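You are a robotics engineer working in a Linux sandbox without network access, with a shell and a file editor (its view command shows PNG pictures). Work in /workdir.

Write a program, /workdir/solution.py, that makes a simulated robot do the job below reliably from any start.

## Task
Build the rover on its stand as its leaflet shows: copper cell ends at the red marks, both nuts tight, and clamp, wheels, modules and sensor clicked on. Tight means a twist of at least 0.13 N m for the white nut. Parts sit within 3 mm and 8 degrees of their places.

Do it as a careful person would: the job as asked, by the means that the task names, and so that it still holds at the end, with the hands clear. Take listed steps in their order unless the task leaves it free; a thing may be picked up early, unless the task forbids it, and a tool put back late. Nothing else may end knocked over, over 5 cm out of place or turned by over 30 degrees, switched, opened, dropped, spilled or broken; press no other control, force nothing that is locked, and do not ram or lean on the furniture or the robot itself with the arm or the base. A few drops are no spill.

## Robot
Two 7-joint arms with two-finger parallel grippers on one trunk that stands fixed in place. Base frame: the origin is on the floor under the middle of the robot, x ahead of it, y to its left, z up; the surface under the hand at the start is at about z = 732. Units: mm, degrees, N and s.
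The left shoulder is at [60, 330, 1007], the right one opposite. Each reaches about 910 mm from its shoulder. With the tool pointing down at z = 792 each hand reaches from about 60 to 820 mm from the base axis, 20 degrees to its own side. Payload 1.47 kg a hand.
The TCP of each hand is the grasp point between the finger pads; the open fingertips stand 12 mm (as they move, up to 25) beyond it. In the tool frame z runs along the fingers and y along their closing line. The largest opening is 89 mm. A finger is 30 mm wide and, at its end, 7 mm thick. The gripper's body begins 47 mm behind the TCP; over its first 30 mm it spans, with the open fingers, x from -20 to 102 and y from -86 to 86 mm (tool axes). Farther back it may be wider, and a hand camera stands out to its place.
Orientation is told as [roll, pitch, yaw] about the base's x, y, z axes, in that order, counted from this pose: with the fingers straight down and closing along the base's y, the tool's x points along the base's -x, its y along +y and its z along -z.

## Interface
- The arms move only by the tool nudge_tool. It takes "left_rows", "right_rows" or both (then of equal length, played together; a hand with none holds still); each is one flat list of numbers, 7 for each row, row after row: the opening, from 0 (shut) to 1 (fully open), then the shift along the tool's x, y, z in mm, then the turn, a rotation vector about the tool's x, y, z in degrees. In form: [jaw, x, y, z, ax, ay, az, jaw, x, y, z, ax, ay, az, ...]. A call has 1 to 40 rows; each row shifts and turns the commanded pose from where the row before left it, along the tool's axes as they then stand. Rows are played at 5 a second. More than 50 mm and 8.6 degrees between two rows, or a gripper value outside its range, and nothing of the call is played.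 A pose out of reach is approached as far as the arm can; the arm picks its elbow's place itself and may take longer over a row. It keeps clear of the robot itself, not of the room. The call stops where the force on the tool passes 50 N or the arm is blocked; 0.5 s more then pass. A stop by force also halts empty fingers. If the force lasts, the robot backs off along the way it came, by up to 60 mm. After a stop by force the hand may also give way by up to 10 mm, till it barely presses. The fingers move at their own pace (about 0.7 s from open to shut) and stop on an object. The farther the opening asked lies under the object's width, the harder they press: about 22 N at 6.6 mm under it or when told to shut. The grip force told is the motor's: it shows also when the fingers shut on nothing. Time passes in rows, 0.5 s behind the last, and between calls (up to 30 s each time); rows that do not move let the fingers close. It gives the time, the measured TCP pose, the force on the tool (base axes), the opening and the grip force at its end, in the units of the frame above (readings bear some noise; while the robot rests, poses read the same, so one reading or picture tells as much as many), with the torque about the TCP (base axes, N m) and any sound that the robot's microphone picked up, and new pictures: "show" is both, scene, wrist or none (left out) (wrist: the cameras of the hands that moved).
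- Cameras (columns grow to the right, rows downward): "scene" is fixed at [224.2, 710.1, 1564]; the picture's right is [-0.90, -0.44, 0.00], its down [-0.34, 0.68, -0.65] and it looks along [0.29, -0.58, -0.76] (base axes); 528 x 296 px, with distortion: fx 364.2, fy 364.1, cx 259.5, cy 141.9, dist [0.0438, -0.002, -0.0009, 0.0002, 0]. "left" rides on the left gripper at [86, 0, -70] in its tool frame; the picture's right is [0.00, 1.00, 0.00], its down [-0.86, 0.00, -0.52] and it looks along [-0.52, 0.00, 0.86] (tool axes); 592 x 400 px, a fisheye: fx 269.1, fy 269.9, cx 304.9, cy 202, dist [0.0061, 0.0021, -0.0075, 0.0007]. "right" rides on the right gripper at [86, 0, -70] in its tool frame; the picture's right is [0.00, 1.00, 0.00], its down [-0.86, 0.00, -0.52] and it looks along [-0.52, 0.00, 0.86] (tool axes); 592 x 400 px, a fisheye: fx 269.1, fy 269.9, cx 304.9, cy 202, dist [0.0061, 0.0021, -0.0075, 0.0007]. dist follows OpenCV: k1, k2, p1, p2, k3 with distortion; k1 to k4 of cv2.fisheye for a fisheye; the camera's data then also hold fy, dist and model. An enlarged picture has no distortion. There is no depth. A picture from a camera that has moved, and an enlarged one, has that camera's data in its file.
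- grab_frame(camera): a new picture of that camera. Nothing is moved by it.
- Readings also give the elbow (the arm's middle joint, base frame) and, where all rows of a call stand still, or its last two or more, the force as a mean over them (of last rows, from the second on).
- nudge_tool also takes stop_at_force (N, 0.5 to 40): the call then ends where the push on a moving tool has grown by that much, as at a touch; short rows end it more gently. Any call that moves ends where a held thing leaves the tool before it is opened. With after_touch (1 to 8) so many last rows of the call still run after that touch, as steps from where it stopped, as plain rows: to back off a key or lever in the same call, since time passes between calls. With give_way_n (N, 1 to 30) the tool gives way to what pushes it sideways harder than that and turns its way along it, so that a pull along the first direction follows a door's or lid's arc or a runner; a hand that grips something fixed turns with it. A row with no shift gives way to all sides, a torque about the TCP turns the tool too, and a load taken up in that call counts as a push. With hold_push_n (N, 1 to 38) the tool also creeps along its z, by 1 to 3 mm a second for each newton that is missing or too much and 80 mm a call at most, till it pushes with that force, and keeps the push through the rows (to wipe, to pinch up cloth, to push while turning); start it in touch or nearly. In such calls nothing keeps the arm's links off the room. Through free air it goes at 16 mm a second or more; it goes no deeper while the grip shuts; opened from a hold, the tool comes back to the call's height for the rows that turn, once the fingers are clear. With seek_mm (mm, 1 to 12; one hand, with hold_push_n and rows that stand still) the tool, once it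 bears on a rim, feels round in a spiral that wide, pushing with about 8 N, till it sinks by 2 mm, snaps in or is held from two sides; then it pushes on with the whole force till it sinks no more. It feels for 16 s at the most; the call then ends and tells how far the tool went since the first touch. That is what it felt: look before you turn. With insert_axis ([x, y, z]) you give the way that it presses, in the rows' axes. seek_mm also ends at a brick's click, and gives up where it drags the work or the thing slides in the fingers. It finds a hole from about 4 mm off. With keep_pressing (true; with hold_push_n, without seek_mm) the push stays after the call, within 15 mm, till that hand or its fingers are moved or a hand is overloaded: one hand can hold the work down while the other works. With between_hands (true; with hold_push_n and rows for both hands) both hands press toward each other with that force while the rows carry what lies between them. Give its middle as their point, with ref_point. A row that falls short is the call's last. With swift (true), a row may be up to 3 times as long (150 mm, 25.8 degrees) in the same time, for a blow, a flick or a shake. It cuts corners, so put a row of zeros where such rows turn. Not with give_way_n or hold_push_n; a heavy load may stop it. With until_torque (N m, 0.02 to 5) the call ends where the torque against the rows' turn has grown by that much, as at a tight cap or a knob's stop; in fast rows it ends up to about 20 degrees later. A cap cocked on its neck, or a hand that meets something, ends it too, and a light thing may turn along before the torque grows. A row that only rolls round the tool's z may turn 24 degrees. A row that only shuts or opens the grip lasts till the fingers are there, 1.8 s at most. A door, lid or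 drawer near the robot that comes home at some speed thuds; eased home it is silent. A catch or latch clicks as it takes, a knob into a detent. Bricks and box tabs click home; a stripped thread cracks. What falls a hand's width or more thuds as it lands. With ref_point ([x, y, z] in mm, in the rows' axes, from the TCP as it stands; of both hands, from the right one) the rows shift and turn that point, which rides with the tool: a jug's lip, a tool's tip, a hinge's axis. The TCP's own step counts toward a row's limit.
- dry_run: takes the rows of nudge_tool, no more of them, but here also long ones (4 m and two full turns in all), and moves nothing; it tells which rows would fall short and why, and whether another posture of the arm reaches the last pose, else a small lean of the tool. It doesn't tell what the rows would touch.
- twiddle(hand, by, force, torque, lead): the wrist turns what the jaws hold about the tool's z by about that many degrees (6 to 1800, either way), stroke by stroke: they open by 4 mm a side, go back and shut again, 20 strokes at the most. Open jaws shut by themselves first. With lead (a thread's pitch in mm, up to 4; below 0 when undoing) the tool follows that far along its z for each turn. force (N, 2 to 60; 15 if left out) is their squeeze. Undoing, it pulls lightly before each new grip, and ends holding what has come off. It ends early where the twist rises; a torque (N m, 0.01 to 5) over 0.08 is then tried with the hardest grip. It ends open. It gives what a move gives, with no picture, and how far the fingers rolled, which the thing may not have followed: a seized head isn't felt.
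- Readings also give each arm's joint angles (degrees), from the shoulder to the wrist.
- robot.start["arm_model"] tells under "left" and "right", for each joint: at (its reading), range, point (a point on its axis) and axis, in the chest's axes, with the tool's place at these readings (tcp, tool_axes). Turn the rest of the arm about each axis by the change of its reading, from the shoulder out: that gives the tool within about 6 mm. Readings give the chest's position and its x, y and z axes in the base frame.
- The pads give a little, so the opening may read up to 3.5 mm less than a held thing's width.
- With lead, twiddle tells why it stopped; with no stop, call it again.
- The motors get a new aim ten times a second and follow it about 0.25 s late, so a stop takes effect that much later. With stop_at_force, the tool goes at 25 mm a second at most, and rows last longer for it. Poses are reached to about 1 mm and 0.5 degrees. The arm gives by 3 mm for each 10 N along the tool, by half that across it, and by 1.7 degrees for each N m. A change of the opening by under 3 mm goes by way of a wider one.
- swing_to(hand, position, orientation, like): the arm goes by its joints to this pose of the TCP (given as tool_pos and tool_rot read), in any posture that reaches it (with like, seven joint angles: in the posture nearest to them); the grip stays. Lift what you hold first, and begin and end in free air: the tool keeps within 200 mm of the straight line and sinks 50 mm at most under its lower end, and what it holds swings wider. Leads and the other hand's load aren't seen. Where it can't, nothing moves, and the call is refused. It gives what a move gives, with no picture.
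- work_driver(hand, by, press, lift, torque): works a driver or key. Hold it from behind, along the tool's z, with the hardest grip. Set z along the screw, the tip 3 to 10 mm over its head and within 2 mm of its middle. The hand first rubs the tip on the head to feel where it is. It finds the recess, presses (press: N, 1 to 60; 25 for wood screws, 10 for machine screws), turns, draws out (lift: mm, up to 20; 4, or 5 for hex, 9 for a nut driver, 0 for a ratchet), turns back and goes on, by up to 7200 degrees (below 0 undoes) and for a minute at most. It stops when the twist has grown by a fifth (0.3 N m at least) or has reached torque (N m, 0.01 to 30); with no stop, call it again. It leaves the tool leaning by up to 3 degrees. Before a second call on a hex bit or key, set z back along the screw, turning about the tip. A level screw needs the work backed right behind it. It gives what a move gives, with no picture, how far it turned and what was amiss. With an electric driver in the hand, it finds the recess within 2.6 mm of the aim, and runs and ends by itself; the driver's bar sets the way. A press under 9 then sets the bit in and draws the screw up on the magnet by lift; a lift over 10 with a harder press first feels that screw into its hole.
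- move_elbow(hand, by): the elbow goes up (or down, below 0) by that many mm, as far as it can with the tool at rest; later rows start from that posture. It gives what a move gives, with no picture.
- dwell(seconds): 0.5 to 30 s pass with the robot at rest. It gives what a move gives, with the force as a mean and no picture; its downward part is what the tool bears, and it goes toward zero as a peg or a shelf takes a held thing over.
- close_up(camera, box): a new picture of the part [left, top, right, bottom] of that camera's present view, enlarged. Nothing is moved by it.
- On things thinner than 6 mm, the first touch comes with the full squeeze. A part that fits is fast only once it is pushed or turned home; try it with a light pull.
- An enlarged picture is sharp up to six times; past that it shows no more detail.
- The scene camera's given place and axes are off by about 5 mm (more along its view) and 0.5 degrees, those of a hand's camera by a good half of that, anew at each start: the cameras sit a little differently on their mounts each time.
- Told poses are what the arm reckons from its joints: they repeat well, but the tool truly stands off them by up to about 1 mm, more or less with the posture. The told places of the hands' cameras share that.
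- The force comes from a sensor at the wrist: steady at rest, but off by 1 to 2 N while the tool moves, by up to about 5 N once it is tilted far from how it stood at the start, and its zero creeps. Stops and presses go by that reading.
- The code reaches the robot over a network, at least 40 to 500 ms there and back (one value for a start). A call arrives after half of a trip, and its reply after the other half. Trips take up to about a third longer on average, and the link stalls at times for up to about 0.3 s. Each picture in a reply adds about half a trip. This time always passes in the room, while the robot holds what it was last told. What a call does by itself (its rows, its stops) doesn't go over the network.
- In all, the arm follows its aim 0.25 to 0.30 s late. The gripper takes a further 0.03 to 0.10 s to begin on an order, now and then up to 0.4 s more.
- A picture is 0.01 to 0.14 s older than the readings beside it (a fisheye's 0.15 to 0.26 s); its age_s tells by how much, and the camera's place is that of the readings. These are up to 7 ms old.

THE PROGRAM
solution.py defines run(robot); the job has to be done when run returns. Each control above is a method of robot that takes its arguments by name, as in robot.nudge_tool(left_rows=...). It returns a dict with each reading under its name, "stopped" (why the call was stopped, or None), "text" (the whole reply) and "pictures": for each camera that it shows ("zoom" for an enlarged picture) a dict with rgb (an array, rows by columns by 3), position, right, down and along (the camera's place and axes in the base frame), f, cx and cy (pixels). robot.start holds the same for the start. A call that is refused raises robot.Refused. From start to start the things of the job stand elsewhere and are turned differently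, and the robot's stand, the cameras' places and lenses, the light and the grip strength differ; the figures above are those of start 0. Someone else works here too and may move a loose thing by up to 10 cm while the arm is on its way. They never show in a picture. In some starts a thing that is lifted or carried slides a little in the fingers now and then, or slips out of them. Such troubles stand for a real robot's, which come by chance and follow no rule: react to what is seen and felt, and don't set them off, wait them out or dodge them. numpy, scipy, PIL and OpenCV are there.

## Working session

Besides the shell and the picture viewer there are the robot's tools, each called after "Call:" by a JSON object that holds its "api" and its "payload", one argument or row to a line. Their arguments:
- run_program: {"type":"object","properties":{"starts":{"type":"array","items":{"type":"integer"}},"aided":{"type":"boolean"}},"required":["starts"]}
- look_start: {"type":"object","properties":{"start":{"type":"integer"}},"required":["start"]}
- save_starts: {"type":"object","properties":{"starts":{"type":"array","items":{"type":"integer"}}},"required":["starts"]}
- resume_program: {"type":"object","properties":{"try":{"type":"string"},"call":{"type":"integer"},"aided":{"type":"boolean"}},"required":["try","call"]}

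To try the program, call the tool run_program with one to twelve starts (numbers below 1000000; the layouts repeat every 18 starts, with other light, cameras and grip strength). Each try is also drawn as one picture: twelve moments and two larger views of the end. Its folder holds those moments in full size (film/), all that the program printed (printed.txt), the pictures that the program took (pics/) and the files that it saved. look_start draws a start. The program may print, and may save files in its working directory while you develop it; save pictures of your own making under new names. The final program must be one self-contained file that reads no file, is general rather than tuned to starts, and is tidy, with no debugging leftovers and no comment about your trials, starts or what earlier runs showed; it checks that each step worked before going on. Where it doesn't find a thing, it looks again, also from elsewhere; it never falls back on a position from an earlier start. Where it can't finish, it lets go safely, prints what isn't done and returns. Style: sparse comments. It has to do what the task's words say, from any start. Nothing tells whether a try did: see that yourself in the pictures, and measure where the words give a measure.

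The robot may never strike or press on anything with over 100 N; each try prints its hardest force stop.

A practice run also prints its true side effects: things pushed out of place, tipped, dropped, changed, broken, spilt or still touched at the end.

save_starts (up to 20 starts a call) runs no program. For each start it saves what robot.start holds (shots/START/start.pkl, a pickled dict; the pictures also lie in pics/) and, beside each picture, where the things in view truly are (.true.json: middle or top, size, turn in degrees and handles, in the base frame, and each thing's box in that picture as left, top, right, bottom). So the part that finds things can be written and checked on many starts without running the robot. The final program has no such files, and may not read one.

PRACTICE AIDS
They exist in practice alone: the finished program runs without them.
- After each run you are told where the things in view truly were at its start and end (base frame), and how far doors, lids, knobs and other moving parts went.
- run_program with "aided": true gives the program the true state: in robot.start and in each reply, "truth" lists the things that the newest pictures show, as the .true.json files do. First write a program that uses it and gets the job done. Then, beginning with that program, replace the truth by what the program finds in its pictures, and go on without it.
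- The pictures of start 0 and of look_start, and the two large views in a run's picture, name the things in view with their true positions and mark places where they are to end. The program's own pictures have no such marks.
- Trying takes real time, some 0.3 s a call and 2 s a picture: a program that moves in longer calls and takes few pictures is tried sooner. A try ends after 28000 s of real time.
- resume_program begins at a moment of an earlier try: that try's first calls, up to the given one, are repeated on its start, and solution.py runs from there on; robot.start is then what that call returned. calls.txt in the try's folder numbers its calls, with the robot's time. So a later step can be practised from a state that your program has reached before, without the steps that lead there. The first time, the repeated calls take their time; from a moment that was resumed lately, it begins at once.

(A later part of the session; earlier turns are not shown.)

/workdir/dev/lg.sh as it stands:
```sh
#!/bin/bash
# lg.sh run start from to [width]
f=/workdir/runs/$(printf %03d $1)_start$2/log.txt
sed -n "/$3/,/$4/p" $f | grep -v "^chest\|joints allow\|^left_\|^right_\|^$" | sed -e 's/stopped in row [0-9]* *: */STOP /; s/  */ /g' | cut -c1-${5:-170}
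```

Call:
{"api": "run_program", "payload": {
  "starts": [78,79,80,81,82,83,84,85,86,87,88,89]
}}

```text
start 78: the program ran to its end; ended at 1270 s after 477 calls; force stops 0; side effects: none; picture: runs/022_start78/film.png
truly, at the start (base frame, mm): gear motor middle [612.0, 124.0, 749.0], turned 175.0 degrees; gear motor middle [457.0, 191.0, 749.0], turned -173.0 degrees; battery holder middle [393.0, 82.0, 739.0], turned -164.0 degrees; dry cell middle [313.0, -25.0, 739.0], turned 57.0 degrees; dry cell middle [386.0, -42.0, 744.0], turned -109.0 degrees; dry cell middle [322.0, -93.0, 739.0], turned -42.0 degrees; dry cell middle [457.0, -183.0, 739.0], turned 113.0 degrees; deck board middle [645.0, -11.0, 747.0], turned -86.0 degrees; motor clamp middle [388.0, 144.0, 736.0], turned -91.0 degrees; rover wheel middle [368.0, 214.0, 740.0], turned -75.0 degrees; rover wheel middle [586.0, 220.0, 740.0], turned -3.0 degrees; white nut middle [395.0, -205.0, 739.0], turned 13.0 degrees; white nut middle [401.0, -250.0, 739.0], turned 138.0 degrees; driver module middle [567.0, -150.0, 742.0], turned 79.0 degrees; controller module middle [610.0, -227.0, 739.0], turned 55.0 degrees; range sensor middle [514.0, -227.0, 746.0], turned -4.0 degrees
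truly, at the end (base frame, mm): gear motor middle [459.0, 50.0, 769.0], turned -89.0 degrees; gear motor middle [541.0, 52.0, 769.0], turned -89.0 degrees; battery holder middle [501.0, -24.0, 765.0], turned 91.0 degrees; dry cell middle [502.0, -33.0, 769.0], turned -89.0 degrees; dry cell middle [501.0, 1.0, 769.0], turned -89.0 degrees; dry cell middle [502.0, -15.0, 769.0], turned 91.0 degrees; deck board middle [501.0, -37.0, 787.0], turned -90.0 degrees; motor clamp middle [500.0, 51.0, 785.0], turned 91.0 degrees; rover wheel middle [444.0, 70.0, 769.0], turned -89.0 degrees; rover wheel middle [555.0, 72.0, 769.0], turned 91.0 degrees; white nut middle [500.0, 27.0, 792.0], turned -12.0 degrees; white nut middle [502.0, -76.0, 792.0], turned 120.0 degrees; driver module middle [501.0, -7.0, 797.0], turned -90.0 degrees; controller module middle [501.0, -41.0, 793.0], turned 91.0 degrees; range sensor middle [501.0, -105.0, 800.0], turned -89.0 degrees; key brush middle [458.0, -345.0, 768.0], turned -90.0 degrees
rear nut: the nut is not where it was
The rover is built.
t 1269.6 calls 477 cpu 76

start 79: the program ran to its end; ended at 1351 s after 482 calls; force stops 0; side effects: none; picture: runs/022_start79/film.png
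truly, at the start (base frame, mm): gear motor middle [392.0, 75.0, 749.0], turned -91.0 degrees; gear motor middle [638.0, 160.0, 749.0], turned 176.0 degrees; battery holder middle [462.0, 71.0, 739.0], turned -90.0 degrees; dry cell middle [450.0, -34.0, 742.0], turned -37.0 degrees; dry cell middle [364.0, -88.0, 739.0], turned -166.0 degrees; dry cell middle [420.0, -81.0, 744.0], turned -85.0 degrees; dry cell middle [393.0, -219.0, 739.0], turned -69.0 degrees; deck board middle [678.0, -12.0, 747.0], turned -77.0 degrees; motor clamp middle [439.0, 147.0, 736.0], turned -95.0 degrees; rover wheel middle [413.0, 227.0, 740.0], turned -6.0 degrees; rover wheel middle [522.0, 209.0, 740.0], turned -77.0 degrees; white nut middle [505.0, -148.0, 739.0], turned -120.0 degrees; white nut middle [480.0, -242.0, 739.0], turned -68.0 degrees; driver module middle [565.0, -167.0, 742.0], turned 52.0 degrees; controller module middle [529.0, -244.0, 739.0], turned 118.0 degrees; range sensor middle [593.0, -218.0, 746.0], turned -124.0 degrees
truly, at the end (base frame, mm): gear motor middle [509.0, 51.0, 769.0], turned -89.0 degrees; gear motor middle [591.0, 52.0, 769.0], turned -89.0 degrees; battery holder middle [551.0, -25.0, 765.0], turned -89.0 degrees; dry cell middle [552.0, -51.0, 769.0], turned 91.0 degrees; deck board middle [552.0, -37.0, 787.0], turned -89.0 degrees; motor clamp middle [550.0, 51.0, 785.0], turned -89.0 degrees; rover wheel middle [494.0, 70.0, 769.0], turned -89.0 degrees; rover wheel middle [605.0, 72.0, 769.0], turned 91.0 degrees; white nut middle [550.0, 27.0, 792.0], turned -92.0 degrees; white nut middle [552.0, -76.0, 792.0], turned 21.0 degrees; driver module middle [551.0, -7.0, 797.0], turned 91.0 degrees; controller module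 middle [552.0, -41.0, 793.0], turned 91.0 degrees; range sensor middle [553.0, -105.0, 800.0], turned -89.0 degrees; gel tub middle [398.0, -345.0, 749.0], turned -90.0 degrees; key brush middle [508.0, -345.0, 768.0], turned -90.0 degrees; spray cap middle [456.0, -345.0, 743.0], turned -90.0 degrees
The rover is built.
t 1350.7 calls 482 cpu 86

start 80: the program ran to its end; ended at 1142 s after 446 calls; force stops 0; side effects: none; picture: runs/022_start80/film.png
truly, at the start (base frame, mm): gear motor middle [724.0, 160.0, 749.0], turned -177.0 degrees; gear motor middle [704.0, 211.0, 749.0], turned 9.0 degrees; battery holder middle [457.0, -5.0, 739.0], turned -30.0 degrees; dry cell middle [471.0, -77.0, 744.0], turned -90.0 degrees; dry cell middle [423.0, -102.0, 739.0], turned 114.0 degrees; dry cell middle [471.0, -153.0, 744.0], turned -90.0 degrees; dry cell middle [471.0, -193.0, 744.0], turned -90.0 degrees; deck board middle [742.0, 44.0, 744.0], turned -96.0 degrees; motor clamp middle [644.0, 102.0, 736.0], turned -173.0 degrees; rover wheel middle [473.0, 176.0, 740.0], turned -97.0 degrees; rover wheel middle [570.0, 193.0, 740.0], turned 136.0 degrees; white nut middle [542.0, -248.0, 739.0], turned 39.0 degrees; white nut middle [454.0, -253.0, 739.0], turned -43.0 degrees; driver module middle [643.0, -191.0, 742.0], turned 74.0 degrees; controller module middle [658.0, -263.0, 739.0], turned -145.0 degrees; range sensor middle [708.0, -199.0, 746.0], turned -20.0 degrees
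truly, at the end (base frame, mm): gear motor middle [640.0, 2.0, 769.0], turned -89.0 degrees; gear motor middle [559.0, 0.0, 769.0], turned -89.0 degrees; battery holder middle [601.0, -75.0, 765.0], turned 91.0 degrees; dry cell middle [601.0, -84.0, 769.0], turned -89.0 degrees; dry cell middle [602.0, -101.0, 769.0], turned -89.0 degrees; dry cell middle [600.0, -48.0, 769.0], turned -89.0 degrees; dry cell middle [601.0, -66.0, 769.0], turned 91.0 degrees; deck board middle [602.0, -86.0, 787.0], turned -89.0 degrees; motor clamp middle [600.0, 1.0, 785.0], turned -89.0 degrees; rover wheel middle [544.0, 20.0, 769.0], turned -89.0 degrees; rover wheel middle [655.0, 22.0, 769.0], turned -89.0 degrees; white nut middle [600.0, -23.0, 792.0], turned -81.0 degrees; white nut middle [602.0, -126.0, 792.0], turned 133.0 degrees; driver module middle [601.0, -57.0, 797.0], turned -89.0 degrees; controller module middle [602.0, -91.0, 793.0], turned -89.0 degrees; range sensor middle [603.0, -154.0, 800.0], turned -89.0 degrees
The rover is built.
t 1141.7 calls 446 cpu 56

start 81: the program ran to its end; ended at 1357 s after 486 calls; force stops 0; side effects: none; picture: runs/022_start81/film.png
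truly, at the start (base frame, mm): gear motor middle [520.0, 243.0, 749.0], turned -84.0 degrees; gear motor middle [597.0, 298.0, 749.0], turned 90.0 degrees; battery holder middle [392.0, 90.0, 739.0], turned 76.0 degrees; dry cell middle [371.0, 23.0, 744.0], turned -90.0 degrees; dry cell middle [374.0, -16.0, 744.0], turned -93.0 degrees; dry cell middle [371.0, -53.0, 744.0], turned -90.0 degrees; dry cell middle [454.0, -164.0, 739.0], turned -170.0 degrees; deck board middle [616.0, 164.0, 743.0], turned -70.0 degrees; motor clamp middle [368.0, 200.0, 736.0], turned 11.0 degrees; rover wheel middle [377.0, 297.0, 740.0], turned 117.0 degrees; rover wheel middle [458.0, 275.0, 740.0], turned -90.0 degrees; white nut middle [321.0, -165.0, 739.0], turned 133.0 degrees; white nut middle [369.0, -223.0, 739.0], turned 60.0 degrees; driver module middle [482.0, -100.0, 742.0], turned -46.0 degrees; controller module middle [503.0, -204.0, 739.0], turned 135.0 degrees; range sensor middle [551.0, -154.0, 746.0], turned 159.0 degrees
truly, at the end (base frame, mm): gear motor middle [459.0, 101.0, 769.0], turned -90.0 degrees; gear motor middle [541.0, 102.0, 769.0], turned -90.0 degrees; battery holder middle [501.0, 25.0, 765.0], turned -89.0 degrees; dry cell middle [501.0, 16.0, 769.0], turned -89.0 degrees; dry cell middle [501.0, -1.0, 769.0], turned 91.0 degrees; deck board middle [502.0, 13.0, 787.0], turned -89.0 degrees; motor clamp middle [500.0, 101.0, 785.0], turned 91.0 degrees; rover wheel middle [444.0, 121.0, 769.0], turned 90.0 degrees; rover wheel middle [556.0, 122.0, 769.0], turned 91.0 degrees; white nut middle [501.0, 77.0, 792.0], turned -36.0 degrees; white nut middle [502.0, -26.0, 792.0], turned -137.0 degrees; driver module middle [502.0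, 43.0, 797.0], turned -89.0 degrees; controller module middle [502.0, 9.0, 794.0], turned 91.0 degrees; range sensor middle [503.0, -55.0, 800.0], turned -89.0 degrees; key brush middle [458.0, -295.0, 768.0], turned -90.0 degrees; gel tub middle [348.0, -295.0, 749.0], turned -90.0 degrees
The rover is built.
t 1356.5 calls 486 cpu 80

start 82: the program ran to its end; ended at 1401 s after 479 calls; force stops 0; side effects: none; picture: runs/022_start82/film.png
truly, at the start (base frame, mm): gear motor middle [612.0, 160.0, 749.0], turned -115.0 degrees; gear motor middle [664.0, 208.0, 749.0], turned 86.0 degrees; battery holder middle [444.0, 63.0, 739.0], turned -114.0 degrees; dry cell middle [421.0, -27.0, 744.0], turned -90.0 degrees; dry cell middle [362.0, -48.0, 739.0], turned -1.0 degrees; dry cell middle [363.0, -121.0, 739.0], turned 33.0 degrees; dry cell middle [399.0, -205.0, 739.0], turned -62.0 degrees; deck board middle [681.0, 25.0, 747.0], turned -95.0 degrees; motor clamp middle [400.0, 177.0, 736.0], turned -131.0 degrees; rover wheel middle [433.0, 252.0, 740.0], turned 0.0 degrees; rover wheel middle [533.0, 197.0, 740.0], turned 70.0 degrees; white nut middle [387.0, -251.0, 739.0], turned -3.0 degrees; white nut middle [506.0, -213.0, 739.0], turned 68.0 degrees; driver module middle [622.0, -132.0, 742.0], turned 101.0 degrees; controller module middle [627.0, -256.0, 739.0], turned 18.0 degrees; range sensor middle [552.0, -182.0, 746.0], turned 22.0 degrees
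truly, at the end (base frame, mm): gear motor middle [510.0, 51.0, 769.0], turned -90.0 degrees; gear motor middle [592.0, 52.0, 769.0], turned -90.0 degrees; battery holder middle [551.0, -24.0, 765.0], turned 91.0 degrees; dry cell middle [551.0, -16.0, 769.0], turned 91.0 degrees; dry cell middle [551.0, 2.0, 769.0], turned -89.0 degrees; dry cell middle [551.0, -50.0, 769.0], turned 91.0 degrees; deck board middle [552.0, -37.0, 787.0], turned -90.0 degrees; motor clamp middle [551.0, 52.0, 785.0], turned -90.0 degrees; rover wheel middle [495.0, 71.0, 769.0], turned -90.0 degrees; rover wheel middle [606.0, 72.0, 769.0], turned 90.0 degrees; white nut middle [552.0, -75.0, 792.0], turned -21.0 degrees; white nut middle [551.0, 28.0, 792.0], turned 80.0 degrees; driver module middle [552.0, -7.0, 797.0], turned -90.0 degrees; controller module middle [552.0, -41.0, 793.0], turned 91.0 degrees; range sensor middle [552.0, -105.0, 800.0], turned -90.0 degrees; gel tub middle [398.0, -345.0, 749.0], turned -90.0 degrees
left motor: the motor has slid in the fingers
The rover is built.
t 1401.0 calls 479 cpu 91

start 83: the program ran to its end; ended at 6531 s after 2117 calls; force stops 0; side effects: none; picture: runs/022_start83/film.png
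truly, at the start (base frame, mm): gear motor middle [666.0, 364.0, 749.0], turned -12.0 degrees; gear motor middle [743.0, 246.0, 749.0], turned -137.0 degrees; battery holder middle [470.0, 149.0, 739.0], turned -87.0 degrees; dry cell middle [471.0, 73.0, 744.0], turned -90.0 degrees; dry cell middle [471.0, 33.0, 744.0], turned -90.0 degrees; dry cell middle [471.0, -3.0, 744.0], turned -90.0 degrees; dry cell middle [471.0, -43.0, 744.0], turned -90.0 degrees; deck board middle [731.0, 91.0, 747.0], turned -93.0 degrees; motor clamp middle [570.0, 240.0, 736.0], turned 94.0 degrees; rover wheel middle [445.0, 318.0, 740.0], turned 58.0 degrees; rover wheel middle [553.0, 336.0, 740.0], turned -143.0 degrees; white nut middle [446.0, -141.0, 739.0], turned -166.0 degrees; white nut middle [627.0, -34.0, 739.0], turned -122.0 degrees; driver module middle [619.0, -114.0, 742.0], turned 53.0 degrees; controller module middle [540.0, -51.0, 739.0], turned -143.0 degrees; range sensor middle [736.0, -131.0, 746.0], turned 96.0 degrees
truly, at the end (base frame, mm): gear motor middle [641.0, 152.0, 769.0], turned -89.0 degrees; gear motor middle [559.0, 151.0, 769.0], turned -90.0 degrees; battery holder middle [600.0, 76.0, 765.0], turned 91.0 degrees; dry cell middle [600.0, 67.0, 769.0], turned -89.0 degrees; dry cell middle [600.0, 102.0, 769.0], turned -90.0 degrees; deck board middle [601.0, 64.0, 787.0], turned -90.0 degrees; motor clamp middle [600.0, 151.0, 785.0], turned 91.0 degrees; rover wheel middle [544.0, 171.0, 769.0], turned 90.0 degrees; rover wheel middle [655.0, 172.0, 769.0], turned 91.0 degrees; white nut middle [600.0, 127.0, 792.0], turned -135.0 degrees; white nut middle [601.0, 24.0, 792.0], turned -168.0 degrees; driver module middle [604.0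, -118.0, 742.0], turned -90.0 degrees; controller module middle [540.0, -51.0, 739.0], turned -143.0 degrees; range sensor middle [736.0, -131.0, 746.0], turned 96.0 degrees; gel tub middle [448.0, -245.0, 749.0], turned -90.0 degrees; spray cap middle [506.0, -245.0, 743.0], turned -90.0 degrees
driver: the driver would not lie as needed
driver: the driver would not lie as needed
driver: the driver would not lie as needed
driver: the driver would not lie as needed
driver: the driver would not lie as needed
driver: the driver would not lie as needed
driver: the driver would not lie as needed
driver: the driver would not lie as needed
driver: the driver would not lie as needed
driver: the driver would not lie as needed
driver: the driver would not lie as needed
driver: the driver would not lie as needed
Stopped, as the driver would not lie as needed. Not done: driver, controller, sensor
t 6530.4 calls 2117 cpu 1903

start 84: the program ran to its end; ended at 1378 s after 514 calls; force stops 0; side effects: none; picture: runs/022_start84/film.png
truly, at the start (base frame, mm): gear motor middle [534.0, 215.0, 749.0], turned -10.0 degrees; gear motor middle [599.0, 259.0, 749.0], turned 1.0 degrees; battery holder middle [393.0, 94.0, 739.0], turned -19.0 degrees; dry cell middle [368.0, 21.0, 744.0], turned -90.0 degrees; dry cell middle [371.0, -17.0, 744.0], turned -90.0 degrees; dry cell middle [371.0, -53.0, 744.0], turned -90.0 degrees; dry cell middle [348.0, -149.0, 739.0], turned -141.0 degrees; deck board middle [614.0, 34.0, 747.0], turned -83.0 degrees; motor clamp middle [418.0, 192.0, 736.0], turned -107.0 degrees; rover wheel middle [341.0, 269.0, 740.0], turned 75.0 degrees; rover wheel middle [435.0, 272.0, 740.0], turned -151.0 degrees; white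 nut middle [461.0, -146.0, 739.0], turned -20.0 degrees; white nut middle [403.0, -159.0, 739.0], turned -94.0 degrees; driver module middle [554.0, -97.0, 742.0], turned -58.0 degrees; controller module middle [441.0, -76.0, 739.0], turned -54.0 degrees; range sensor middle [421.0, -220.0, 746.0], turned 74.0 degrees
truly, at the end (base frame, mm): gear motor middle [460.0, 101.0, 769.0], turned -89.0 degrees; gear motor middle [542.0, 101.0, 769.0], turned -89.0 degrees; battery holder middle [502.0, 25.0, 765.0], turned -90.0 degrees; dry cell middle [501.0, 51.0, 769.0], turned -90.0 degrees; dry cell middle [501.0, 34.0, 769.0], turned 90.0 degrees; dry cell middle [502.0, 16.0, 769.0], turned -90.0 degrees; dry cell middle [502.0, -1.0, 769.0], turned 90.0 degrees; deck board middle [502.0, 14.0, 787.0], turned -89.0 degrees; motor clamp middle [501.0, 101.0, 785.0], turned -89.0 degrees; rover wheel middle [445.0, 120.0, 769.0], turned 91.0 degrees; rover wheel middle [556.0, 121.0, 769.0], turned 91.0 degrees; white nut middle [501.0, 77.0, 792.0], turned 12.0 degrees; white nut middle [502.0, -26.0, 792.0], turned -68.0 degrees; driver module middle [502.0, 44.0, 797.0], turned 90.0 degrees; controller module middle [502.0, 10.0, 793.0], turned -89.0 degrees; range sensor middle [503.0, -54.0, 800.0], turned -89.0 degrees
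left motor: the motor has gone
The rover is built.
t 1377.5 calls 514 cpu 138

start 85: the program ran to its end; ended at 2294 s after 735 calls; force stops 0; side effects: none; picture: runs/022_start85/film.png
truly, at the start (base frame, mm): gear motor middle [600.0, 177.0, 749.0], turned -64.0 degrees; gear motor middle [621.0, 91.0, 749.0], turned -27.0 degrees; battery holder middle [358.0, 75.0, 739.0], turned 65.0 degrees; dry cell middle [371.0, -77.0, 744.0], turned -90.0 degrees; dry cell middle [423.0, -160.0, 739.0], turned -3.0 degrees; dry cell middle [371.0, -153.0, 744.0], turned -90.0 degrees; dry cell middle [395.0, -272.0, 739.0], turned 48.0 degrees; deck board middle [596.0, -47.0, 745.0], turned -85.0 degrees; motor clamp middle [430.0, 73.0, 736.0], turned -7.0 degrees; rover wheel middle [353.0, 196.0, 740.0], turned 37.0 degrees; rover wheel middle [516.0, 199.0, 740.0], turned 97.0 degrees; white nut middle [307.0, -248.0, 739.0], turned -114.0 degrees; white nut middle [527.0, -355.0, 737.0], turned -172.0 degrees; driver module middle [625.0, -197.0, 742.0], turned 68.0 degrees; controller module middle [570.0, -184.0, 739.0], turned -20.0 degrees; range sensor middle [653.0, -256.0, 746.0], turned -40.0 degrees
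truly, at the end (base frame, mm): gear motor middle [460.0, 0.0, 769.0], turned -89.0 degrees; gear motor middle [541.0, 1.0, 769.0], turned -89.0 degrees; battery holder middle [501.0, -75.0, 765.0], turned -89.0 degrees; dry cell middle [501.0, -48.0, 769.0], turned -89.0 degrees; dry cell middle [501.0, -84.0, 769.0], turned -89.0 degrees; dry cell middle [501.0, -66.0, 769.0], turned 91.0 degrees; dry cell middle [502.0, -102.0, 769.0], turned 91.0 degrees; deck board middle [501.0, -88.0, 787.0], turned -89.0 degrees; motor clamp middle [501.0, 1.0, 785.0], turned -89.0 degrees; rover wheel middle [445.0, 20.0, 769.0], turned 91.0 degrees; rover wheel middle [556.0, 21.0, 769.0], turned -89.0 degrees; white nut middle [501.0, -23.0, 792.0], turned -160.0 degrees; white nut middle [502.0, -126.0, 792.0], turned 26.0 degrees; driver module middle [501.0, -58.0, 797.0], turned -89.0 degrees; controller module middle [501.0, -92.0, 793.0], turned -89.0 degrees; range sensor middle [502.0, -156.0, 800.0], turned -89.0 degrees
deck: the deck slipped out of the fingers
deck: the deck had to be pushed clear
deck: the deck had to be pushed clear
deck: the deck had to be pushed clear
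deck: the deck had to be pushed clear
front nut: the nut slipped out of the fingers
The rover is built.
t 2294.1 calls 735 cpu 634

start 86: the program ran to its end; ended at 2002 s after 606 calls; force stops 0; side effects: none; picture: runs/022_start86/film.png
truly, at the start (base frame, mm): gear motor middle [468.0, 20.0, 749.0], turned -68.0 degrees; gear motor middle [659.0, 214.0, 749.0], turned 12.0 degrees; battery holder middle [689.0, 129.0, 739.0], turned -13.0 degrees; dry cell middle [471.0, -77.0, 744.0], turned -90.0 degrees; dry cell middle [471.0, -117.0, 744.0], turned -90.0 degrees; dry cell middle [415.0, -190.0, 739.0], turned -108.0 degrees; dry cell middle [496.0, -276.0, 739.0], turned -124.0 degrees; deck board middle [741.0, -149.0, 743.0], turned -93.0 degrees; motor clamp middle [533.0, 15.0, 736.0], turned 9.0 degrees; rover wheel middle [481.0, 147.0, 740.0], turned -10.0 degrees; rover wheel middle [569.0, 159.0, 740.0], turned 91.0 degrees; white nut middle [465.0, -326.0, 739.0], turned 128.0 degrees; white nut middle [511.0, -334.0, 738.0], turned -42.0 degrees; driver module middle [580.0, -237.0, 742.0], turned 142.0 degrees; controller module middle [730.0, -305.0, 739.0], turned -48.0 degrees; range sensor middle [579.0, -182.0, 746.0], turned -93.0 degrees
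truly, at the end (base frame, mm): gear motor middle [641.0, 1.0, 769.0], turned -89.0 degrees; gear motor middle [560.0, 1.0, 769.0], turned -90.0 degrees; battery holder middle [601.0, -74.0, 765.0], turned 91.0 degrees; dry cell middle [601.0, -48.0, 769.0], turned -89.0 degrees; dry cell middle [601.0, -65.0, 769.0], turned 91.0 degrees; dry cell middle [601.0, -101.0, 769.0], turned 91.0 degrees; dry cell middle [601.0, -84.0, 769.0], turned -89.0 degrees; deck board middle [602.0, -86.0, 787.0], turned -89.0 degrees; motor clamp middle [600.0, 1.0, 785.0], turned 91.0 degrees; rover wheel middle [545.0, 21.0, 769.0], turned -90.0 degrees; rover wheel middle [656.0, 22.0, 769.0], turned 91.0 degrees; white nut middle [601.0, -23.0, 792.0], turned 112.0 degrees; white nut middle [602.0, -126.0, 792.0], turned 151.0 degrees; driver module middle [601.0, -56.0, 797.0], turned -89.0 degrees; controller module middle [602.0, -90.0, 793.0], turned -89.0 degrees; range sensor middle [577.0, -180.0, 738.0], turned 110.0 degrees
sensor: the sensor slipped out of the fingers
sensor: the sensor had to be pushed clear
sensor: the sensor cannot be taken as it seems to lie
sensor: the sensor cannot be taken as it seems to lie
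sensor: the sensor cannot be taken as it seems to lie
sensor: the sensor cannot be taken as it seems to lie
sensor: the sensor cannot be taken as it seems to lie
sensor: the sensor cannot be taken as it seems to lie
sensor: the sensor cannot be taken as it seems to lie
sensor: the sensor cannot be taken as it seems to lie
sensor: the sensor cannot be taken as it seems to lie
sensor: the sensor cannot be taken as it seems to lie
Stopped, as the sensor cannot be taken as it seems to lie. Not done: sensor
t 2002.2 calls 606 cpu 396

start 87: the program ran to its end; ended at 1556 s after 553 calls; force stops 0; side effects: none; picture: runs/022_start87/film.png
truly, at the start (base frame, mm): gear motor middle [779.0, 176.0, 749.0], turned 92.0 degrees; gear motor middle [705.0, 260.0, 749.0], turned 48.0 degrees; battery holder middle [539.0, 109.0, 739.0], turned -162.0 degrees; dry cell middle [458.0, -5.0, 739.0], turned 161.0 degrees; dry cell middle [521.0, -17.0, 744.0], turned -90.0 degrees; dry cell middle [476.0, -69.0, 739.0], turned -115.0 degrees; dry cell middle [610.0, -164.0, 739.0], turned -19.0 degrees; deck board middle [775.0, -12.0, 745.0], turned -94.0 degrees; motor clamp middle [459.0, 198.0, 736.0], turned 179.0 degrees; rover wheel middle [520.0, 284.0, 740.0], turned -25.0 degrees; rover wheel middle [562.0, 198.0, 740.0], turned 78.0 degrees; white nut middle [568.0, -107.0, 739.0], turned 86.0 degrees; white nut middle [517.0, -180.0, 739.0], turned 95.0 degrees; driver module middle [625.0, -108.0, 742.0], turned 86.0 degrees; controller module middle [741.0, -183.0, 739.0], turned 94.0 degrees; range sensor middle [724.0, -143.0, 746.0], turned -97.0 degrees
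truly, at the end (base frame, mm): gear motor middle [609.0, 101.0, 769.0], turned -89.0 degrees; gear motor middle [691.0, 102.0, 769.0], turned -89.0 degrees; battery holder middle [651.0, 26.0, 765.0], turned 91.0 degrees; dry cell middle [650.0, 52.0, 769.0], turned -89.0 degrees; dry cell middle [651.0, 17.0, 769.0], turned -89.0 degrees; dry cell middle [650.0, 34.0, 769.0], turned 91.0 degrees; dry cell middle [651.0, 0.0, 769.0], turned 91.0 degrees; deck board middle [651.0, 14.0, 787.0], turned -89.0 degrees; motor clamp middle [650.0, 101.0, 785.0], turned -89.0 degrees; rover wheel middle [705.0, 123.0, 769.0], turned 91.0 degrees; rover wheel middle [594.0, 121.0, 769.0], turned 92.0 degrees; white nut middle [651.0, 77.0, 792.0], turned -37.0 degrees; white nut middle [652.0, -26.0, 792.0], turned 122.0 degrees; driver module middle [651.0, 44.0, 797.0], turned 91.0 degrees; controller module middle [651.0, 10.0, 793.0], turned 91.0 degrees; range sensor middle [652.0, -54.0, 800.0], turned -89.0 degrees
right motor: the motor is not where it was
right motor: the motor slipped out of the fingers
deck: the deck slipped out of the fingers
The rover is built.
t 1555.5 calls 553 cpu 174

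start 88: the program ran to its end; ended at 1338 s after 530 calls; force stops 0; side effects: none; picture: runs/022_start88/film.png
truly, at the start (base frame, mm): gear motor middle [406.0, 114.0, 749.0], turned -40.0 degrees; gear motor middle [684.0, 370.0, 749.0], turned 4.0 degrees; battery holder middle [588.0, 260.0, 739.0], turned 117.0 degrees; dry cell middle [462.0, 234.0, 739.0], turned 48.0 degrees; dry cell middle [332.0, 47.0, 742.0], turned -66.0 degrees; dry cell middle [371.0, -3.0, 744.0], turned -90.0 degrees; dry cell middle [371.0, -43.0, 744.0], turned -90.0 degrees; deck board middle [609.0, 82.0, 747.0], turned -86.0 degrees; motor clamp middle [348.0, 195.0, 736.0], turned 88.0 degrees; rover wheel middle [311.0, 352.0, 740.0], turned 49.0 degrees; rover wheel middle [457.0, 318.0, 740.0], turned -170.0 degrees; white nut middle [343.0, -85.0, 739.0], turned -177.0 degrees; white nut middle [516.0, -144.0, 739.0], turned -115.0 degrees; driver module middle [503.0, -84.0, 742.0], turned -45.0 degrees; controller module middle [353.0, -140.0, 739.0], turned -50.0 degrees; range sensor middle [638.0, -66.0, 746.0], turned -52.0 degrees
truly, at the end (base frame, mm): gear motor middle [459.0, 151.0, 769.0], turned -89.0 degrees; gear motor middle [541.0, 152.0, 769.0], turned -89.0 degrees; battery holder middle [501.0, 76.0, 765.0], turned -89.0 degrees; dry cell middle [502.0, 50.0, 769.0], turned 91.0 degrees; dry cell middle [501.0, 102.0, 769.0], turned -89.0 degrees; deck board middle [502.0, 63.0, 787.0], turned -89.0 degrees; motor clamp middle [500.0, 151.0, 785.0], turned 91.0 degrees; rover wheel middle [444.0, 171.0, 769.0], turned 91.0 degrees; rover wheel middle [555.0, 172.0, 769.0], turned -89.0 degrees; white nut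 middle [501.0, 127.0, 792.0], turned -102.0 degrees; white nut middle [502.0, 24.0, 792.0], turned -160.0 degrees; driver module middle [502.0, 93.0, 797.0], turned 91.0 degrees; controller module middle [502.0, 59.0, 793.0], turned -89.0 degrees; range sensor middle [503.0, -5.0, 800.0], turned -89.0 degrees; cleaning caddy middle [474.0, -405.0, 744.0], turned -90.0 degrees; key brush middle [458.0, -245.0, 768.0], turned -90.0 degrees
driver: the fingers did not close on the driver
The rover is built.
t 1338.4 calls 530 cpu 98

start 89: the program ran to its end; ended at 1224 s after 458 calls; force stops 0; side effects: none; picture: runs/022_start89/film.png
truly, at the start (base frame, mm): gear motor middle [600.0, 69.0, 749.0], turned 37.0 degrees; gear motor middle [574.0, 148.0, 749.0], turned -73.0 degrees; battery holder middle [348.0, 27.0, 739.0], turned -83.0 degrees; dry cell middle [391.0, -56.0, 743.0], turned 131.0 degrees; dry cell middle [309.0, -173.0, 739.0], turned -46.0 degrees; dry cell middle [371.0, -153.0, 744.0], turned -90.0 degrees; dry cell middle [371.0, -193.0, 744.0], turned -90.0 degrees; deck board middle [616.0, -150.0, 743.0], turned -80.0 degrees; motor clamp middle [455.0, 109.0, 736.0], turned 109.0 degrees; rover wheel middle [398.0, 190.0, 740.0], turned 150.0 degrees; rover wheel middle [500.0, 178.0, 740.0], turned 5.0 degrees; white nut middle [343.0, -312.0, 739.0], turned 151.0 degrees; white nut middle [488.0, -294.0, 739.0], turned -101.0 degrees; driver module middle [431.0, -216.0, 742.0], turned 91.0 degrees; controller module middle [576.0, -274.0, 739.0], turned -1.0 degrees; range sensor middle [487.0, -213.0, 746.0], turned -80.0 degrees
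truly, at the end (base frame, mm): gear motor middle [460.0, 1.0, 769.0], turned -90.0 degrees; gear motor middle [541.0, 2.0, 769.0], turned -90.0 degrees; battery holder middle [501.0, -74.0, 765.0], turned -89.0 degrees; dry cell middle [501.0, -48.0, 769.0], turned -89.0 degrees; dry cell middle [501.0, -66.0, 769.0], turned 91.0 degrees; deck board middle [501.0, -86.0, 787.0], turned -90.0 degrees; motor clamp middle [501.0, 1.0, 785.0], turned 90.0 degrees; rover wheel middle [445.0, 21.0, 769.0], turned 90.0 degrees; rover wheel middle [556.0, 22.0, 769.0], turned 90.0 degrees; white nut middle [502.0, -126.0, 792.0], turned 71.0 degrees; white nut middle [501.0, -23.0, 792.0], turned 62.0 degrees; driver module middle [501.0, -56.0, 797.0], turned 90.0 degrees; controller module middle [501.0, -90.0, 793.0], turned 90.0 degrees; range sensor middle [501.0, -154.0, 800.0], turned -90.0 degrees; key brush middle [458.0, -395.0, 768.0], turned -90.0 degrees; gel tub middle [348.0, -395.0, 749.0], turned -90.0 degrees
The rover is built.
t 1224.2 calls 458 cpu 68
```

```bash
cd /workdir; python3 dev/sum.py 22 | cut -c1-700; dev/lg.sh 22 83 "===== driver" "PRINT" 170 | head -50
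```

```text
78 | rear nut: NOT inspected nut [393.76 -205.18 739.41] up [0. 0. 1.] moved [0. 0.] [0.1, 0.1] v089 ; rear nut: the nut is not where it was v092 ; controller: seek [-0.3, -0.2, -4.0]
79 | right motor: slid x-0.7 z-3.5 b1 v016 ; cell 3: seek [0.2, -0.5, -3.2] ; controller: seek [-0.2, 0.0, -4.7] ; sensor: seek [-0.2, -0.3, -0.8]
80 | left motor: NOT inspected deck [741.22 45.74 746.14] up [0. 0. 1.] moved [0. 0.] [0.33, 0.36] v001 ; cell 4: seek [-2.5, -1.8, -1.4] ; driver: seek [-0.1, 0.4, -0.9] ; controller: seek [0.0, -0.1, -4.4] ; sensor: seek [-0.4, 0.0, -0.8]
81 | cell 2: seek [-3.2, 0.1, -1.9] ; controller: seek [-0.2, -0.3, -3.8]
82 | left motor: slid x3.4 z-7.4 b-7 v008 ; left motor: the motor has slid in the fingers v008 ; right wheel: slid x-1.8 z0.1 b3 v047 ; holder: slid x0.0 z-3.0 b-0 v054 ; controller: seek [-0.1, 0.0, -4.6]
83 | cell 1: seek [0.1, -0.1, -4.0] ; cell 3: seek [-0.5, 1.1, -3.7] ; cell 4: seek [-2.6, 0.7, 0.0] ; driver: the driver would not lie as needed v141 ; driver: slid x1.1 z0.4 b-3 v180 ; driver: the driver would not lie as needed v183 ; driver: the driver would not lie as needed v225 ; driver: the driver would not lie as needed v267 ; driver: the driver would not lie as needed v309 ; driver: the driver would not lie as needed v351 ; driver: the driver would not lie as needed v393 ; driver: the driver would not lie as needed v435 ; driver: the driver would not lie as needed v477 ; driver: slid x1.4 z0.6 b-4 v498 ; driver: the driver would not lie as needed v519 ; driver: the driver would not 
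84 | left motor: the motor has gone v002 ; holder: seek [-1.8, -1.5, -3.5] ; cell 2: seek [-3.1, -0.6, -1.3] ; cell 4: seek [0.6, 0.4, -1.1] ; controller: seek [-0.1, 0.1, -3.9]
85 | left motor: slid x0.6 z-4.5 b-0 v009 ; deck: the deck slipped out of the fingers v083 ; deck: the deck had to be pushed clear v115 ; deck: the deck had to be pushed clear v125 ; deck: the deck had to be pushed clear v147 ; deck: the deck had to be pushed clear v151 ; deck: slid x-0.2 z1.8 b3 v181 ; front nut: the nut slipped out of the fingers v204 ; driver: seek [0.2, 0.2, -0.7] ; controller: seek [0.0, -0.2, -4.4] ; sensor: seek [-1.0, 0.3, -4.0]
86 | right wheel: slid x0.6 z-2.4 b-1 v045 ; controller: seek [-0.5, -0.1, -3.5] ; sensor: heard: thud  ; sensor: the sensor slipped out of the fingers v121 ; sensor: the sensor had to be pushed clear v125 ; sensor: the sensor cannot be taken as it seems to lie v129 ; sensor: the sensor cannot be taken as it seems to lie v133 ; sensor: the sensor cannot be taken as it seems to lie v137 ; sensor: the sensor cannot be taken as it seems to lie v141 ; sensor: the sensor cannot be taken as it seems to lie v145 ; sensor: the sensor cannot be taken as it seems to lie v149 ; sensor: the sensor cannot be taken as it seems to lie v153 ; sensor: the sensor cannot be taken as it seems to lie v157 ; sens
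87 | right motor: NOT inspected motor [781.12 178.68 749.75] up [0. 0. 1.] moved [0. 0.] [0.03, 0.08] v010 ; right motor: the motor is not where it was v013 ; right motor: the motor slipped out of the fingers v019 ; cell 2: seek [-3.3, 1.8, -1.5] ; deck: the deck slipped out of the fingers v106 ; driver: seek [0.2, 0.3, -0.8] ; controller: seek [0.0, -0.2, -5.2]
88 | cell 3: seek [-0.4, 1.6, -3.2] ; deck: NOT inspected driver [503.91 -82.16 743.16] up [0. 0. 1.] moved [0. 0.] [0.45, 0.48] v087 ; driver: the fingers did not close on the driver v108 ; driver: NOT inspected driver [502.02 -77.21 742.87] up [0.01 -0.25 0.97] moved [0. 0.] [0.4, 0.41] ; controller: seek [-0.5, 0.4, -3.2]
89 | left motor: slid x0.9 z-2.9 b0 v004 ; left motor: slid x-1.1 z0.5 b3 v007 ; holder: seek [0.2, -0.3, -0.3] ; cell 1: seek [0.8, 1.5, -3.9] ; cell 4: seek [-2.0, -0.9, -1.6] ; controller: seek [-0.3, 0.1, -5.0]
1197.6 ===== driver #408 cpu 60 rss 339
1208.0 inspect driver [ 617.1 -114.8 740.8] up [0. 0. 1.] moved [4.1 6.2] [0.81, 0.81] v100
1208.0 PICK #412 driver right cost 2.4 w 36 open 49 lean 0 ('to', 0, array([ 602., -119., 734.]))
1212.7 confirm [-0.24 -0.32 -0.01 -0. 0.02 -0.03] [0.87, 0.8, 0.87] v101
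1217.3 #416 nudge stop_=5 [ 617.7 -113.7 761.2] F [ 0.5 -0.6 0.3] gap 48.9 | 
1220.6 picked gap 36.0 force 20.4
1224.0 held [ 0.32 -0.08 0.01 -0.07 -0.61 -0.04] [0.87, 0.87] v102
1228.1 #422 nudge stop_=3 [ 602.4 -118.5 761.5] F [ 0.3 -0.5 0.3] gap 36.0 | STOP asked
1247.6 IDENTIFY True driver [ 601.97 -119.57 741.01] up [-0.01 0. 1. ] top 734.6 q 0.80 24s truth None v105
1275.5 inspect driver [ 602.01 -119.57 740.76] up [0. 0. 1.] moved [0.3 0.4] [0.83, 0.82] v106
1275.5 PICK #432 driver right cost 2.4 w 36 open 49 lean 0 ('to', 0, array([ 602., -119., 734.]))
1280.0 confirm [ 0.13 0.03 0.05 -0.01 -0. 0.05] [0.88, 0.84, 0.87] v107
1284.5 #436 nudge stop_=5 [ 603.1 -118.9 760.8] F [ 0. -0.8 0.6] gap 48.9 | 
1288.1 picked gap 36.0 force 19.8
1290.6 held [ 0.93 -0.04 0.23 -0.02 -2.49 0.23] [0.87, 0.87] v108
1294.8 #442 nudge stop_=3 [ 603.2 -117. 760.6] F [ 0.2 -0.4 0.9] gap 36.0 | STOP asked
1313.5 IDENTIFY True driver [ 602.34 -118.16 741.09] up [-0. 0. 1.] top 734.6 q 0.73 17s truth None v111
1335.3 inspect driver [ 602.34 -118.7 740.78] up [ 0. -0. 1.] moved [0.6 0.3] [0.84, 0.84] v112
1335.3 PICK #452 driver right cost 2.4 w 36 open 49 lean 0 ('to', 0, array([ 602., -119., 734.]))
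1339.9 confirm [-0.42 0.02 0.02 -0.04 0.02 0.03] [0.88, 0.77, 0.87] v113
1344.5 #456 nudge stop_=5 [ 603.7 -118. 761.6] F [ 0.1 -0.7 0.7] gap 49.5 | 
1347.9 picked gap 36.0 force 20.6
1349.6 held [ 0.69 0.01 0.59 -0. -1.52 0.17] [0.86, 0.85] v114
1353.8 #462 nudge stop_=3 [ 603. -117.9 761.1] F [ 0.3 -0.6 0.8] gap 36.0 | STOP asked
1372.6 IDENTIFY True driver [ 602.37 -118.86 741.34] up [-0.01 0. 1. ] top 734.6 q 0.65 22s truth None v117
1399.6 inspect driver [ 602.19 -118.89 740.78] up [ 0. -0. 1.] moved [0.6 0.6] [0.83, 0.83] v118
1399.6 PICK #472 driver right cost 2.4 w 36 open 49 lean 0 ('to', 0, array([ 602., -119., 734.]))
1404.3 confirm [-0.08 0.01 0.03 -0.02 0.02 0.04] [0.88, 0.85, 0.87] v119
1408.8 #476 nudge stop_=5 [ 602.9 -118.1 760.9] F [-0.2 -0.6 0.9] gap 48.3 | 
1412.2 picked gap 36.0 force 21.0
1413.9 held [ 0.11 -0.16 0.18 -0.2 -0.32 0.08] [0.86, 0.86] v120
1418.2 #482 nudge stop_=3 [ 603.2 -118. 761. ] F [ 0.1 -0.5 1.1] gap 36.0 | STOP asked
1437.0 IDENTIFY True driver [ 602.58 -119.25 740.86] up [-0.01 0. 1. ] top 734.6 q 0.69 25s truth None v123
1466.7 inspect driver [ 602.53 -119.21 740.77] up [ 0. -0. 1.] moved [0.1 0.4] [0.84, 0.84] v124
1466.7 PICK #492 driver right cost 2.4 w 36 open 49 lean 0 ('to', 0, array([ 602., -119., 734.]))
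1471.5 confirm [-0.17 0.05 0.01 -0.03 0.02 0.04] [0.88, 0.84, 0.88] v125
1476.1 #496 nudge stop_=5 [ 603. -118.1 761.2] F [-0.2 -0.7 0.8] gap 48.9 | 
1479.6 picked gap 36.0 force 19.9
1481.3 held [ 0.51 -0.1 0.75 -0.15 -0.24 0.15] [0.85, 0.85] v126
1485.6 #502 nudge stop_=3 [ 603. -117. 760.4] F [-0.3 -1. 1.2] gap 36.0 | STOP asked
1504.4 IDENTIFY True driver [ 602.26 -118.47 741.1 ] up [-0.01 0. 1. ] top 734.6 q 0.68 18s truth None v129
1527.5 inspect driver [ 602.12 -118.7 740.78] up [ 0. -0. 1.] moved [0.4 0.6] [0.83, 0.84] v130
1527.5 PICK #512 driver right cost 2.4 w 36 open 49 lean 0 ('to', 0, array([ 602., -119., 734.]))
1532.0 confirm [-0.03 0.13 0.04 -0.02 0.02 0.06] [0.88, 0.85, 0.87] v131
1536.6 #516 nudge stop_=5 [ 602.6 -117.6 760.6] F [ 0. -0.6 1.1] gap 48.9 | 
1539.9 picked gap 36.0 force 20.4
1541.6 held [ 0.2 -0.14 0.23 -0.18 -0.34 0.11] [0.86, 0.86] v132
1545.8 #522 nudge stop_=3 [ 603.2 -117.1 760.6] F [-0.5 -1.1 2.1] gap 36.0 | 
1564.8 IDENTIFY True driver [ 602.63 -118.46 741.12] up [-0.01 0. 1. ] top 734.6 q 0.71 18s truth None v135
1587.6 inspect driver [ 602.69 -118.5 740.78] up [ 0. -0. 1.] moved [0.3 0.4] [0.84, 0.84] v136
```

```bash
cd /workdir; dev/lg.sh 22 86 "===== sensor" "Stopped" 170 | head -50; ls runs/022_start83/state_* runs/022_start86/state_*; cat dev/lib.py
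```

```text
1305.9 ===== sensor #457 cpu 81 rss 340
1314.6 inspect sensor [ 579.2 -182.6 745.55] up [-0. -0. 1.] moved [ 6.6 178.8] [0.83, 0.82] v114
1314.6 PICK #459 sensor right cost 1.7 w 42 open 56 lean -10 ('to', -10, array([ 581., -229., 734.]))
1319.2 confirm [-0.18 0.04 0.11 -0.03 -0.15 0.08] [0.81, 0.81, 0.8] v115
1323.8 #463 nudge stop_=5 [ 577.9 -192.6 767.1] F [-1.3 0.3 -0.2] gap 55.5 | 
1327.2 picked gap 44.0 force 27.8
1330.4 held [-0.28 -0.05 -0.09 0.23 1.35 -0.07] [0.8, 0.81] v116
1334.7 #469 nudge stop_=3 [ 585.4 -238.1 767.1] F [-1.4 0. 0.1] gap 44.0 | STOP asked
1350.2 IDENTIFY True sensor [ 581.25 -230.24 746.22] up [0.01 0. 1. ] top 733.6 q 0.63 17s truth None v119
1371.4 inspect sensor [ 581.46 -230.54 745.55] up [0. 0. 1.] moved [0.7 0.3] [0.63, 0.63] v120
1371.4 PICK #479 sensor right cost 0.0 w 44 open 57 lean 0 
1375.4 confirm [-0.02 -0.08 0.02 -0. 0.07 0.11] [0.77, 0.69, 0.76] v121
1380.0 #483 nudge stop_=5 [ 580. -229.7 764.9] F [-1. 0.3 -0.2] gap 57.0 | 
1383.5 picked gap 44.0 force 25.7
1386.3 #486 nudge [ 601.3 -156.1 832. ] F [-1.1 0.6 -0.6] gap 34.0 | heard: thud / STOP the held thing left the tool
1386.3 PRINT sensor: the sensor slipped out of the fingers
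1393.5 FIND sensor v122 near [ 601.69 -157.28 812.67]
1414.1 IDENTIFY True sensor [ 578.4 -184.4 738.09] up [ 1. -0.01 0.01] top 761.6 q 0.69 32s truth None v125
1414.1 SHOVE sensor [ 578.4 -184.4 738.09] up [ 1. -0.01 0.01]
1455.2 #498 nudge stop_=4 [ 577.2 -220.7 765.6] F [-1.3 0.4 -0.1] gap 0.0 | 
1457.4 #499 nudge stop_=5 [ 577. -201.7 766.3] F [-2.5 1.7 2.2] gap 0.0 | STOP asked
1457.4 PRINT sensor: the sensor had to be pushed clear
1465.4 FIND sensor v126 near [ 577.84 -170.8 738.09]
1486.0 IDENTIFY True sensor [ 577.67 -181.32 738.07] up [ 1. -0.01 -0. ] top 761.6 q 0.63 31s truth None v129
1486.0 SHOVE sensor [ 577.67 -181.32 738.07] up [ 1. -0.01 -0. ]
1486.0 PRINT sensor: the sensor cannot be taken as it seems to lie
1524.7 FIND sensor v130 near [ 577.67 -181.32 738.07]
1545.3 IDENTIFY True sensor [ 577.68 -181.11 737.74] up [ 1. -0.01 -0. ] top 761.6 q 0.67 24s truth None v133
1545.3 SHOVE sensor [ 577.68 -181.11 737.74] up [ 1. -0.01 -0. ]
1545.3 PRINT sensor: the sensor cannot be taken as it seems to lie
1579.0 FIND sensor v134 near [ 577.68 -181.11 737.74]
1601.1 IDENTIFY True sensor [ 577.61 -181.25 738.08] up [ 1. -0.01 0.01] top 761.6 q 0.74 21s truth None v137
1601.1 SHOVE sensor [ 577.61 -181.25 738.08] up [ 1. -0.01 0.01]
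1601.1 PRINT sensor: the sensor cannot be taken as it seems to lie
1632.4 FIND sensor v138 near [ 577.61 -181.25 738.08]
1652.9 IDENTIFY True sensor [ 577.61 -181.38 738.16] up [ 1. -0.01 -0. ] top 761.6 q 0.66 29s truth None v141
1652.9 SHOVE sensor [ 577.61 -181.38 738.16] up [ 1. -0.01 -0. ]
1652.9 PRINT sensor: the sensor cannot be taken as it seems to lie
1691.5 FIND sensor v142 near [ 577.61 -181.38 738.16]
1712.1 IDENTIFY True sensor [ 577.68 -181.43 738.2 ] up [ 1. -0. 0.] top 761.6 q 0.65 30s truth None v145
1712.1 SHOVE sensor [ 577.68 -181.43 738.2 ] up [ 1. -0. 0.]
1712.1 PRINT sensor: the sensor cannot be taken as it seems to lie
1750.8 FIND sensor v146 near [ 577.68 -181.43 738.2 ]
1771.3 IDENTIFY True sensor [ 577.47 -181.12 738.32] up [ 1. -0.01 0. ] top 761.6 q 0.63 26s truth None v149
1771.3 SHOVE sensor [ 577.47 -181.12 738.32] up [ 1. -0.01 0. ]
1771.3 PRINT sensor: the sensor cannot be taken as it seems to lie
1806.5 FIND sensor v150 near [ 577.47 -181.12 738.32]
1828.8 IDENTIFY True sensor [ 577.61 -181.38 737.93] up [ 1. -0. 0.01] top 761.6 q 0.65 18s truth None v153
1828.8 SHOVE sensor [ 577.61 -181.38 737.93] up [ 1. -0. 0.01]
1828.8 PRINT sensor: the sensor cannot be taken as it seems to lie
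runs/022_start83/state_136.gz
runs/022_start83/state_153.gz
runs/022_start83/state_186.gz
runs/022_start83/state_218.gz
runs/022_start83/state_255.gz
runs/022_start83/state_275.gz
runs/022_start83/state_294.gz
runs/022_start83/state_314.gz
runs/022_start83/state_334.gz
runs/022_start83/state_352.gz
runs/022_start83/state_380.gz
runs/022_start83/state_408.gz
runs/022_start83/state_57.gz
runs/022_start83/state_90.gz
runs/022_start86/state_135.gz
runs/022_start86/state_171.gz
runs/022_start86/state_203.gz
runs/022_start86/state_233.gz
runs/022_start86/state_251.gz
runs/022_start86/state_271.gz
runs/022_start86/state_288.gz
runs/022_start86/state_307.gz
runs/022_start86/state_325.gz
runs/022_start86/state_344.gz
runs/022_start86/state_374.gz
runs/022_start86/state_422.gz
runs/022_start86/state_440.gz
runs/022_start86/state_457.gz
runs/022_start86/state_62.gz
runs/022_start86/state_98.gz
import pickle, sys, time, glob, os
os.environ['OMP_NUM_THREADS']='1'
for f in sorted(glob.glob('/workdir/src/*.py')): exec(compile(open(f).read(),f,'exec'))
np.set_printoptions(precision=2,suppress=True,linewidth=170)
def L(f): return pickle.load(open(f,'rb'))
STARTS=(1,3,4,5,7,8,13,14,15,17)
def D(s): return L(f'/workdir/runs/007_start{s}/data.pkl')
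def mkview(p,mount=np.eye(4)):
    told=told_camera(p); v=View(p,told@mount); v.told=told; v.tool=told@inverse(CAMERA)
    if 'gap' in p: v.covers=[(fingers(p['gap']),v.tool)]
    return v
def draw(view, items, name=None, step=0.7,size=None):
    im=(255*np.clip(view.image/np.percentile(view.image,99.5),0,1)**0.7).astype(np.uint8)[:,:,::-1].copy()
    for k,(s,T) in enumerate(items):
        p,t,n=visible_edges(s,T,view,step,[it for j,it in enumerate(items) if j!=k])
        for u,v in view.project(p): cv2.circle(im,(int(round(u*16)),int(round(v*16))),10,(0,255,0),-1,cv2.LINE_AA,4)
    if size: im=cv2.resize(im,None,fx=size/im.shape[1],fy=size/im.shape[1],interpolation=cv2.INTER_AREA)
    if name: cv2.imwrite(name,im)
    return im
def montage(ims,cols,name='/tmp/a.png'):
    ims=list(ims); H=max(i.shape[0] for i in ims); W=max(i.shape[1] for i in ims)
    ims=[cv2.copyMakeBorder(i,0,H-i.shape[0],0,W-i.shape[1],0) for i in ims]
    while len(ims)%cols: ims.append(ims[0]*0)
    cv2.imwrite(name,np.vstack([np.hstack(ims[i:i+cols]) for i in range(0,len(ims),cols)]))
def label(im,t): cv2.putText(im,str(t),(3,14),0,0.45,(0,255,255),1); return im
NAMES={'gear motor':'motor','battery holder':'holder','dry cell':'cell','deck board':'deck','motor clamp':'clamp','rover wheel':'wheel','white nut':'nut','driver module':'driver','controller module':'controller','range sensor':'sensor'}
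SH={k.name:k.shape for k in KINDS}; KD={k.name:k for k in KINDS}
def truth_pose(t):
    k=NAMES[t['name']]; lo,hi=SH[k].extent()
    return frame(t['centre'],turn(Z*t['yaw']))@frame(-(lo+hi)/2)
BAL=np.float32([1.04,1,0.92])
def balance_of(p,mount,C):
    v=View(p,told_camera(p)@mount,BAL); a=np.radians(np.arange(0,360,2))
    P=C+np.stack([np.outer([75,85,95,105],np.cos(a)),np.outer([120,130,140,150],np.sin(a)),np.full((4,180),-26.)],-1)
    c=v.sample(P)[v.shows(P)]; c=c[classify(c)[TABLE]>.3]; c=np.median(c/c[:,1:2],0)/MAT_COLOUR
    return np.float32(BAL*c/c[1])
def mkview(p,mount=np.eye(4),bal=BAL):
    told=told_camera(p); v=View(p,told@mount,bal); v.told=told; v.tool=told@inverse(CAMERA)
    if 'gap' in p: v.covers=[(fingers(p['gap']),v.tool)]
    return v
PAL=np.float32([(120,130,130),(90,130,170),(0,0,0),(255,255,255),(160,120,120),(0,120,255),(0,80,160),(0,0,255),(0,255,255),(0,200,0),(200,200,0),(255,60,0),(255,0,160)])
def paint(t):
    t=t*np.float32([1,.8,1,1,.35,1,.99,1,1,1,1,1,1]).reshape(-1,*[1]*(t.ndim-1))
    return np.uint8(np.where(t.max(0)[...,None]>.3,PAL[t.argmax(0)],(80,0,80)))
class Rb: pass
def state(path):
    if 'load_state' not in globals():
        src=open('/workdir/dev/wrap.py').read(); exec('import pickle\n_S={}\n'+src[src.index('def _known'):src.index("@_wrap(Hand,'reach')")],globals())
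    jobs=leaflet(); return load_state(Rb(),path,jobs),jobs
def kept(path):
    d=L(path); v=View(dict(d['lens'],rgb=d['rgb']),d['camera'],d['balance']); v.tool=d['tool']; v.covers=[(fingers(d['gap']),v.tool)]
    return v,KD[d['kind']],d['pose'],[(SH.get(n,CHASSIS),T) for n,T in d['others']]
```

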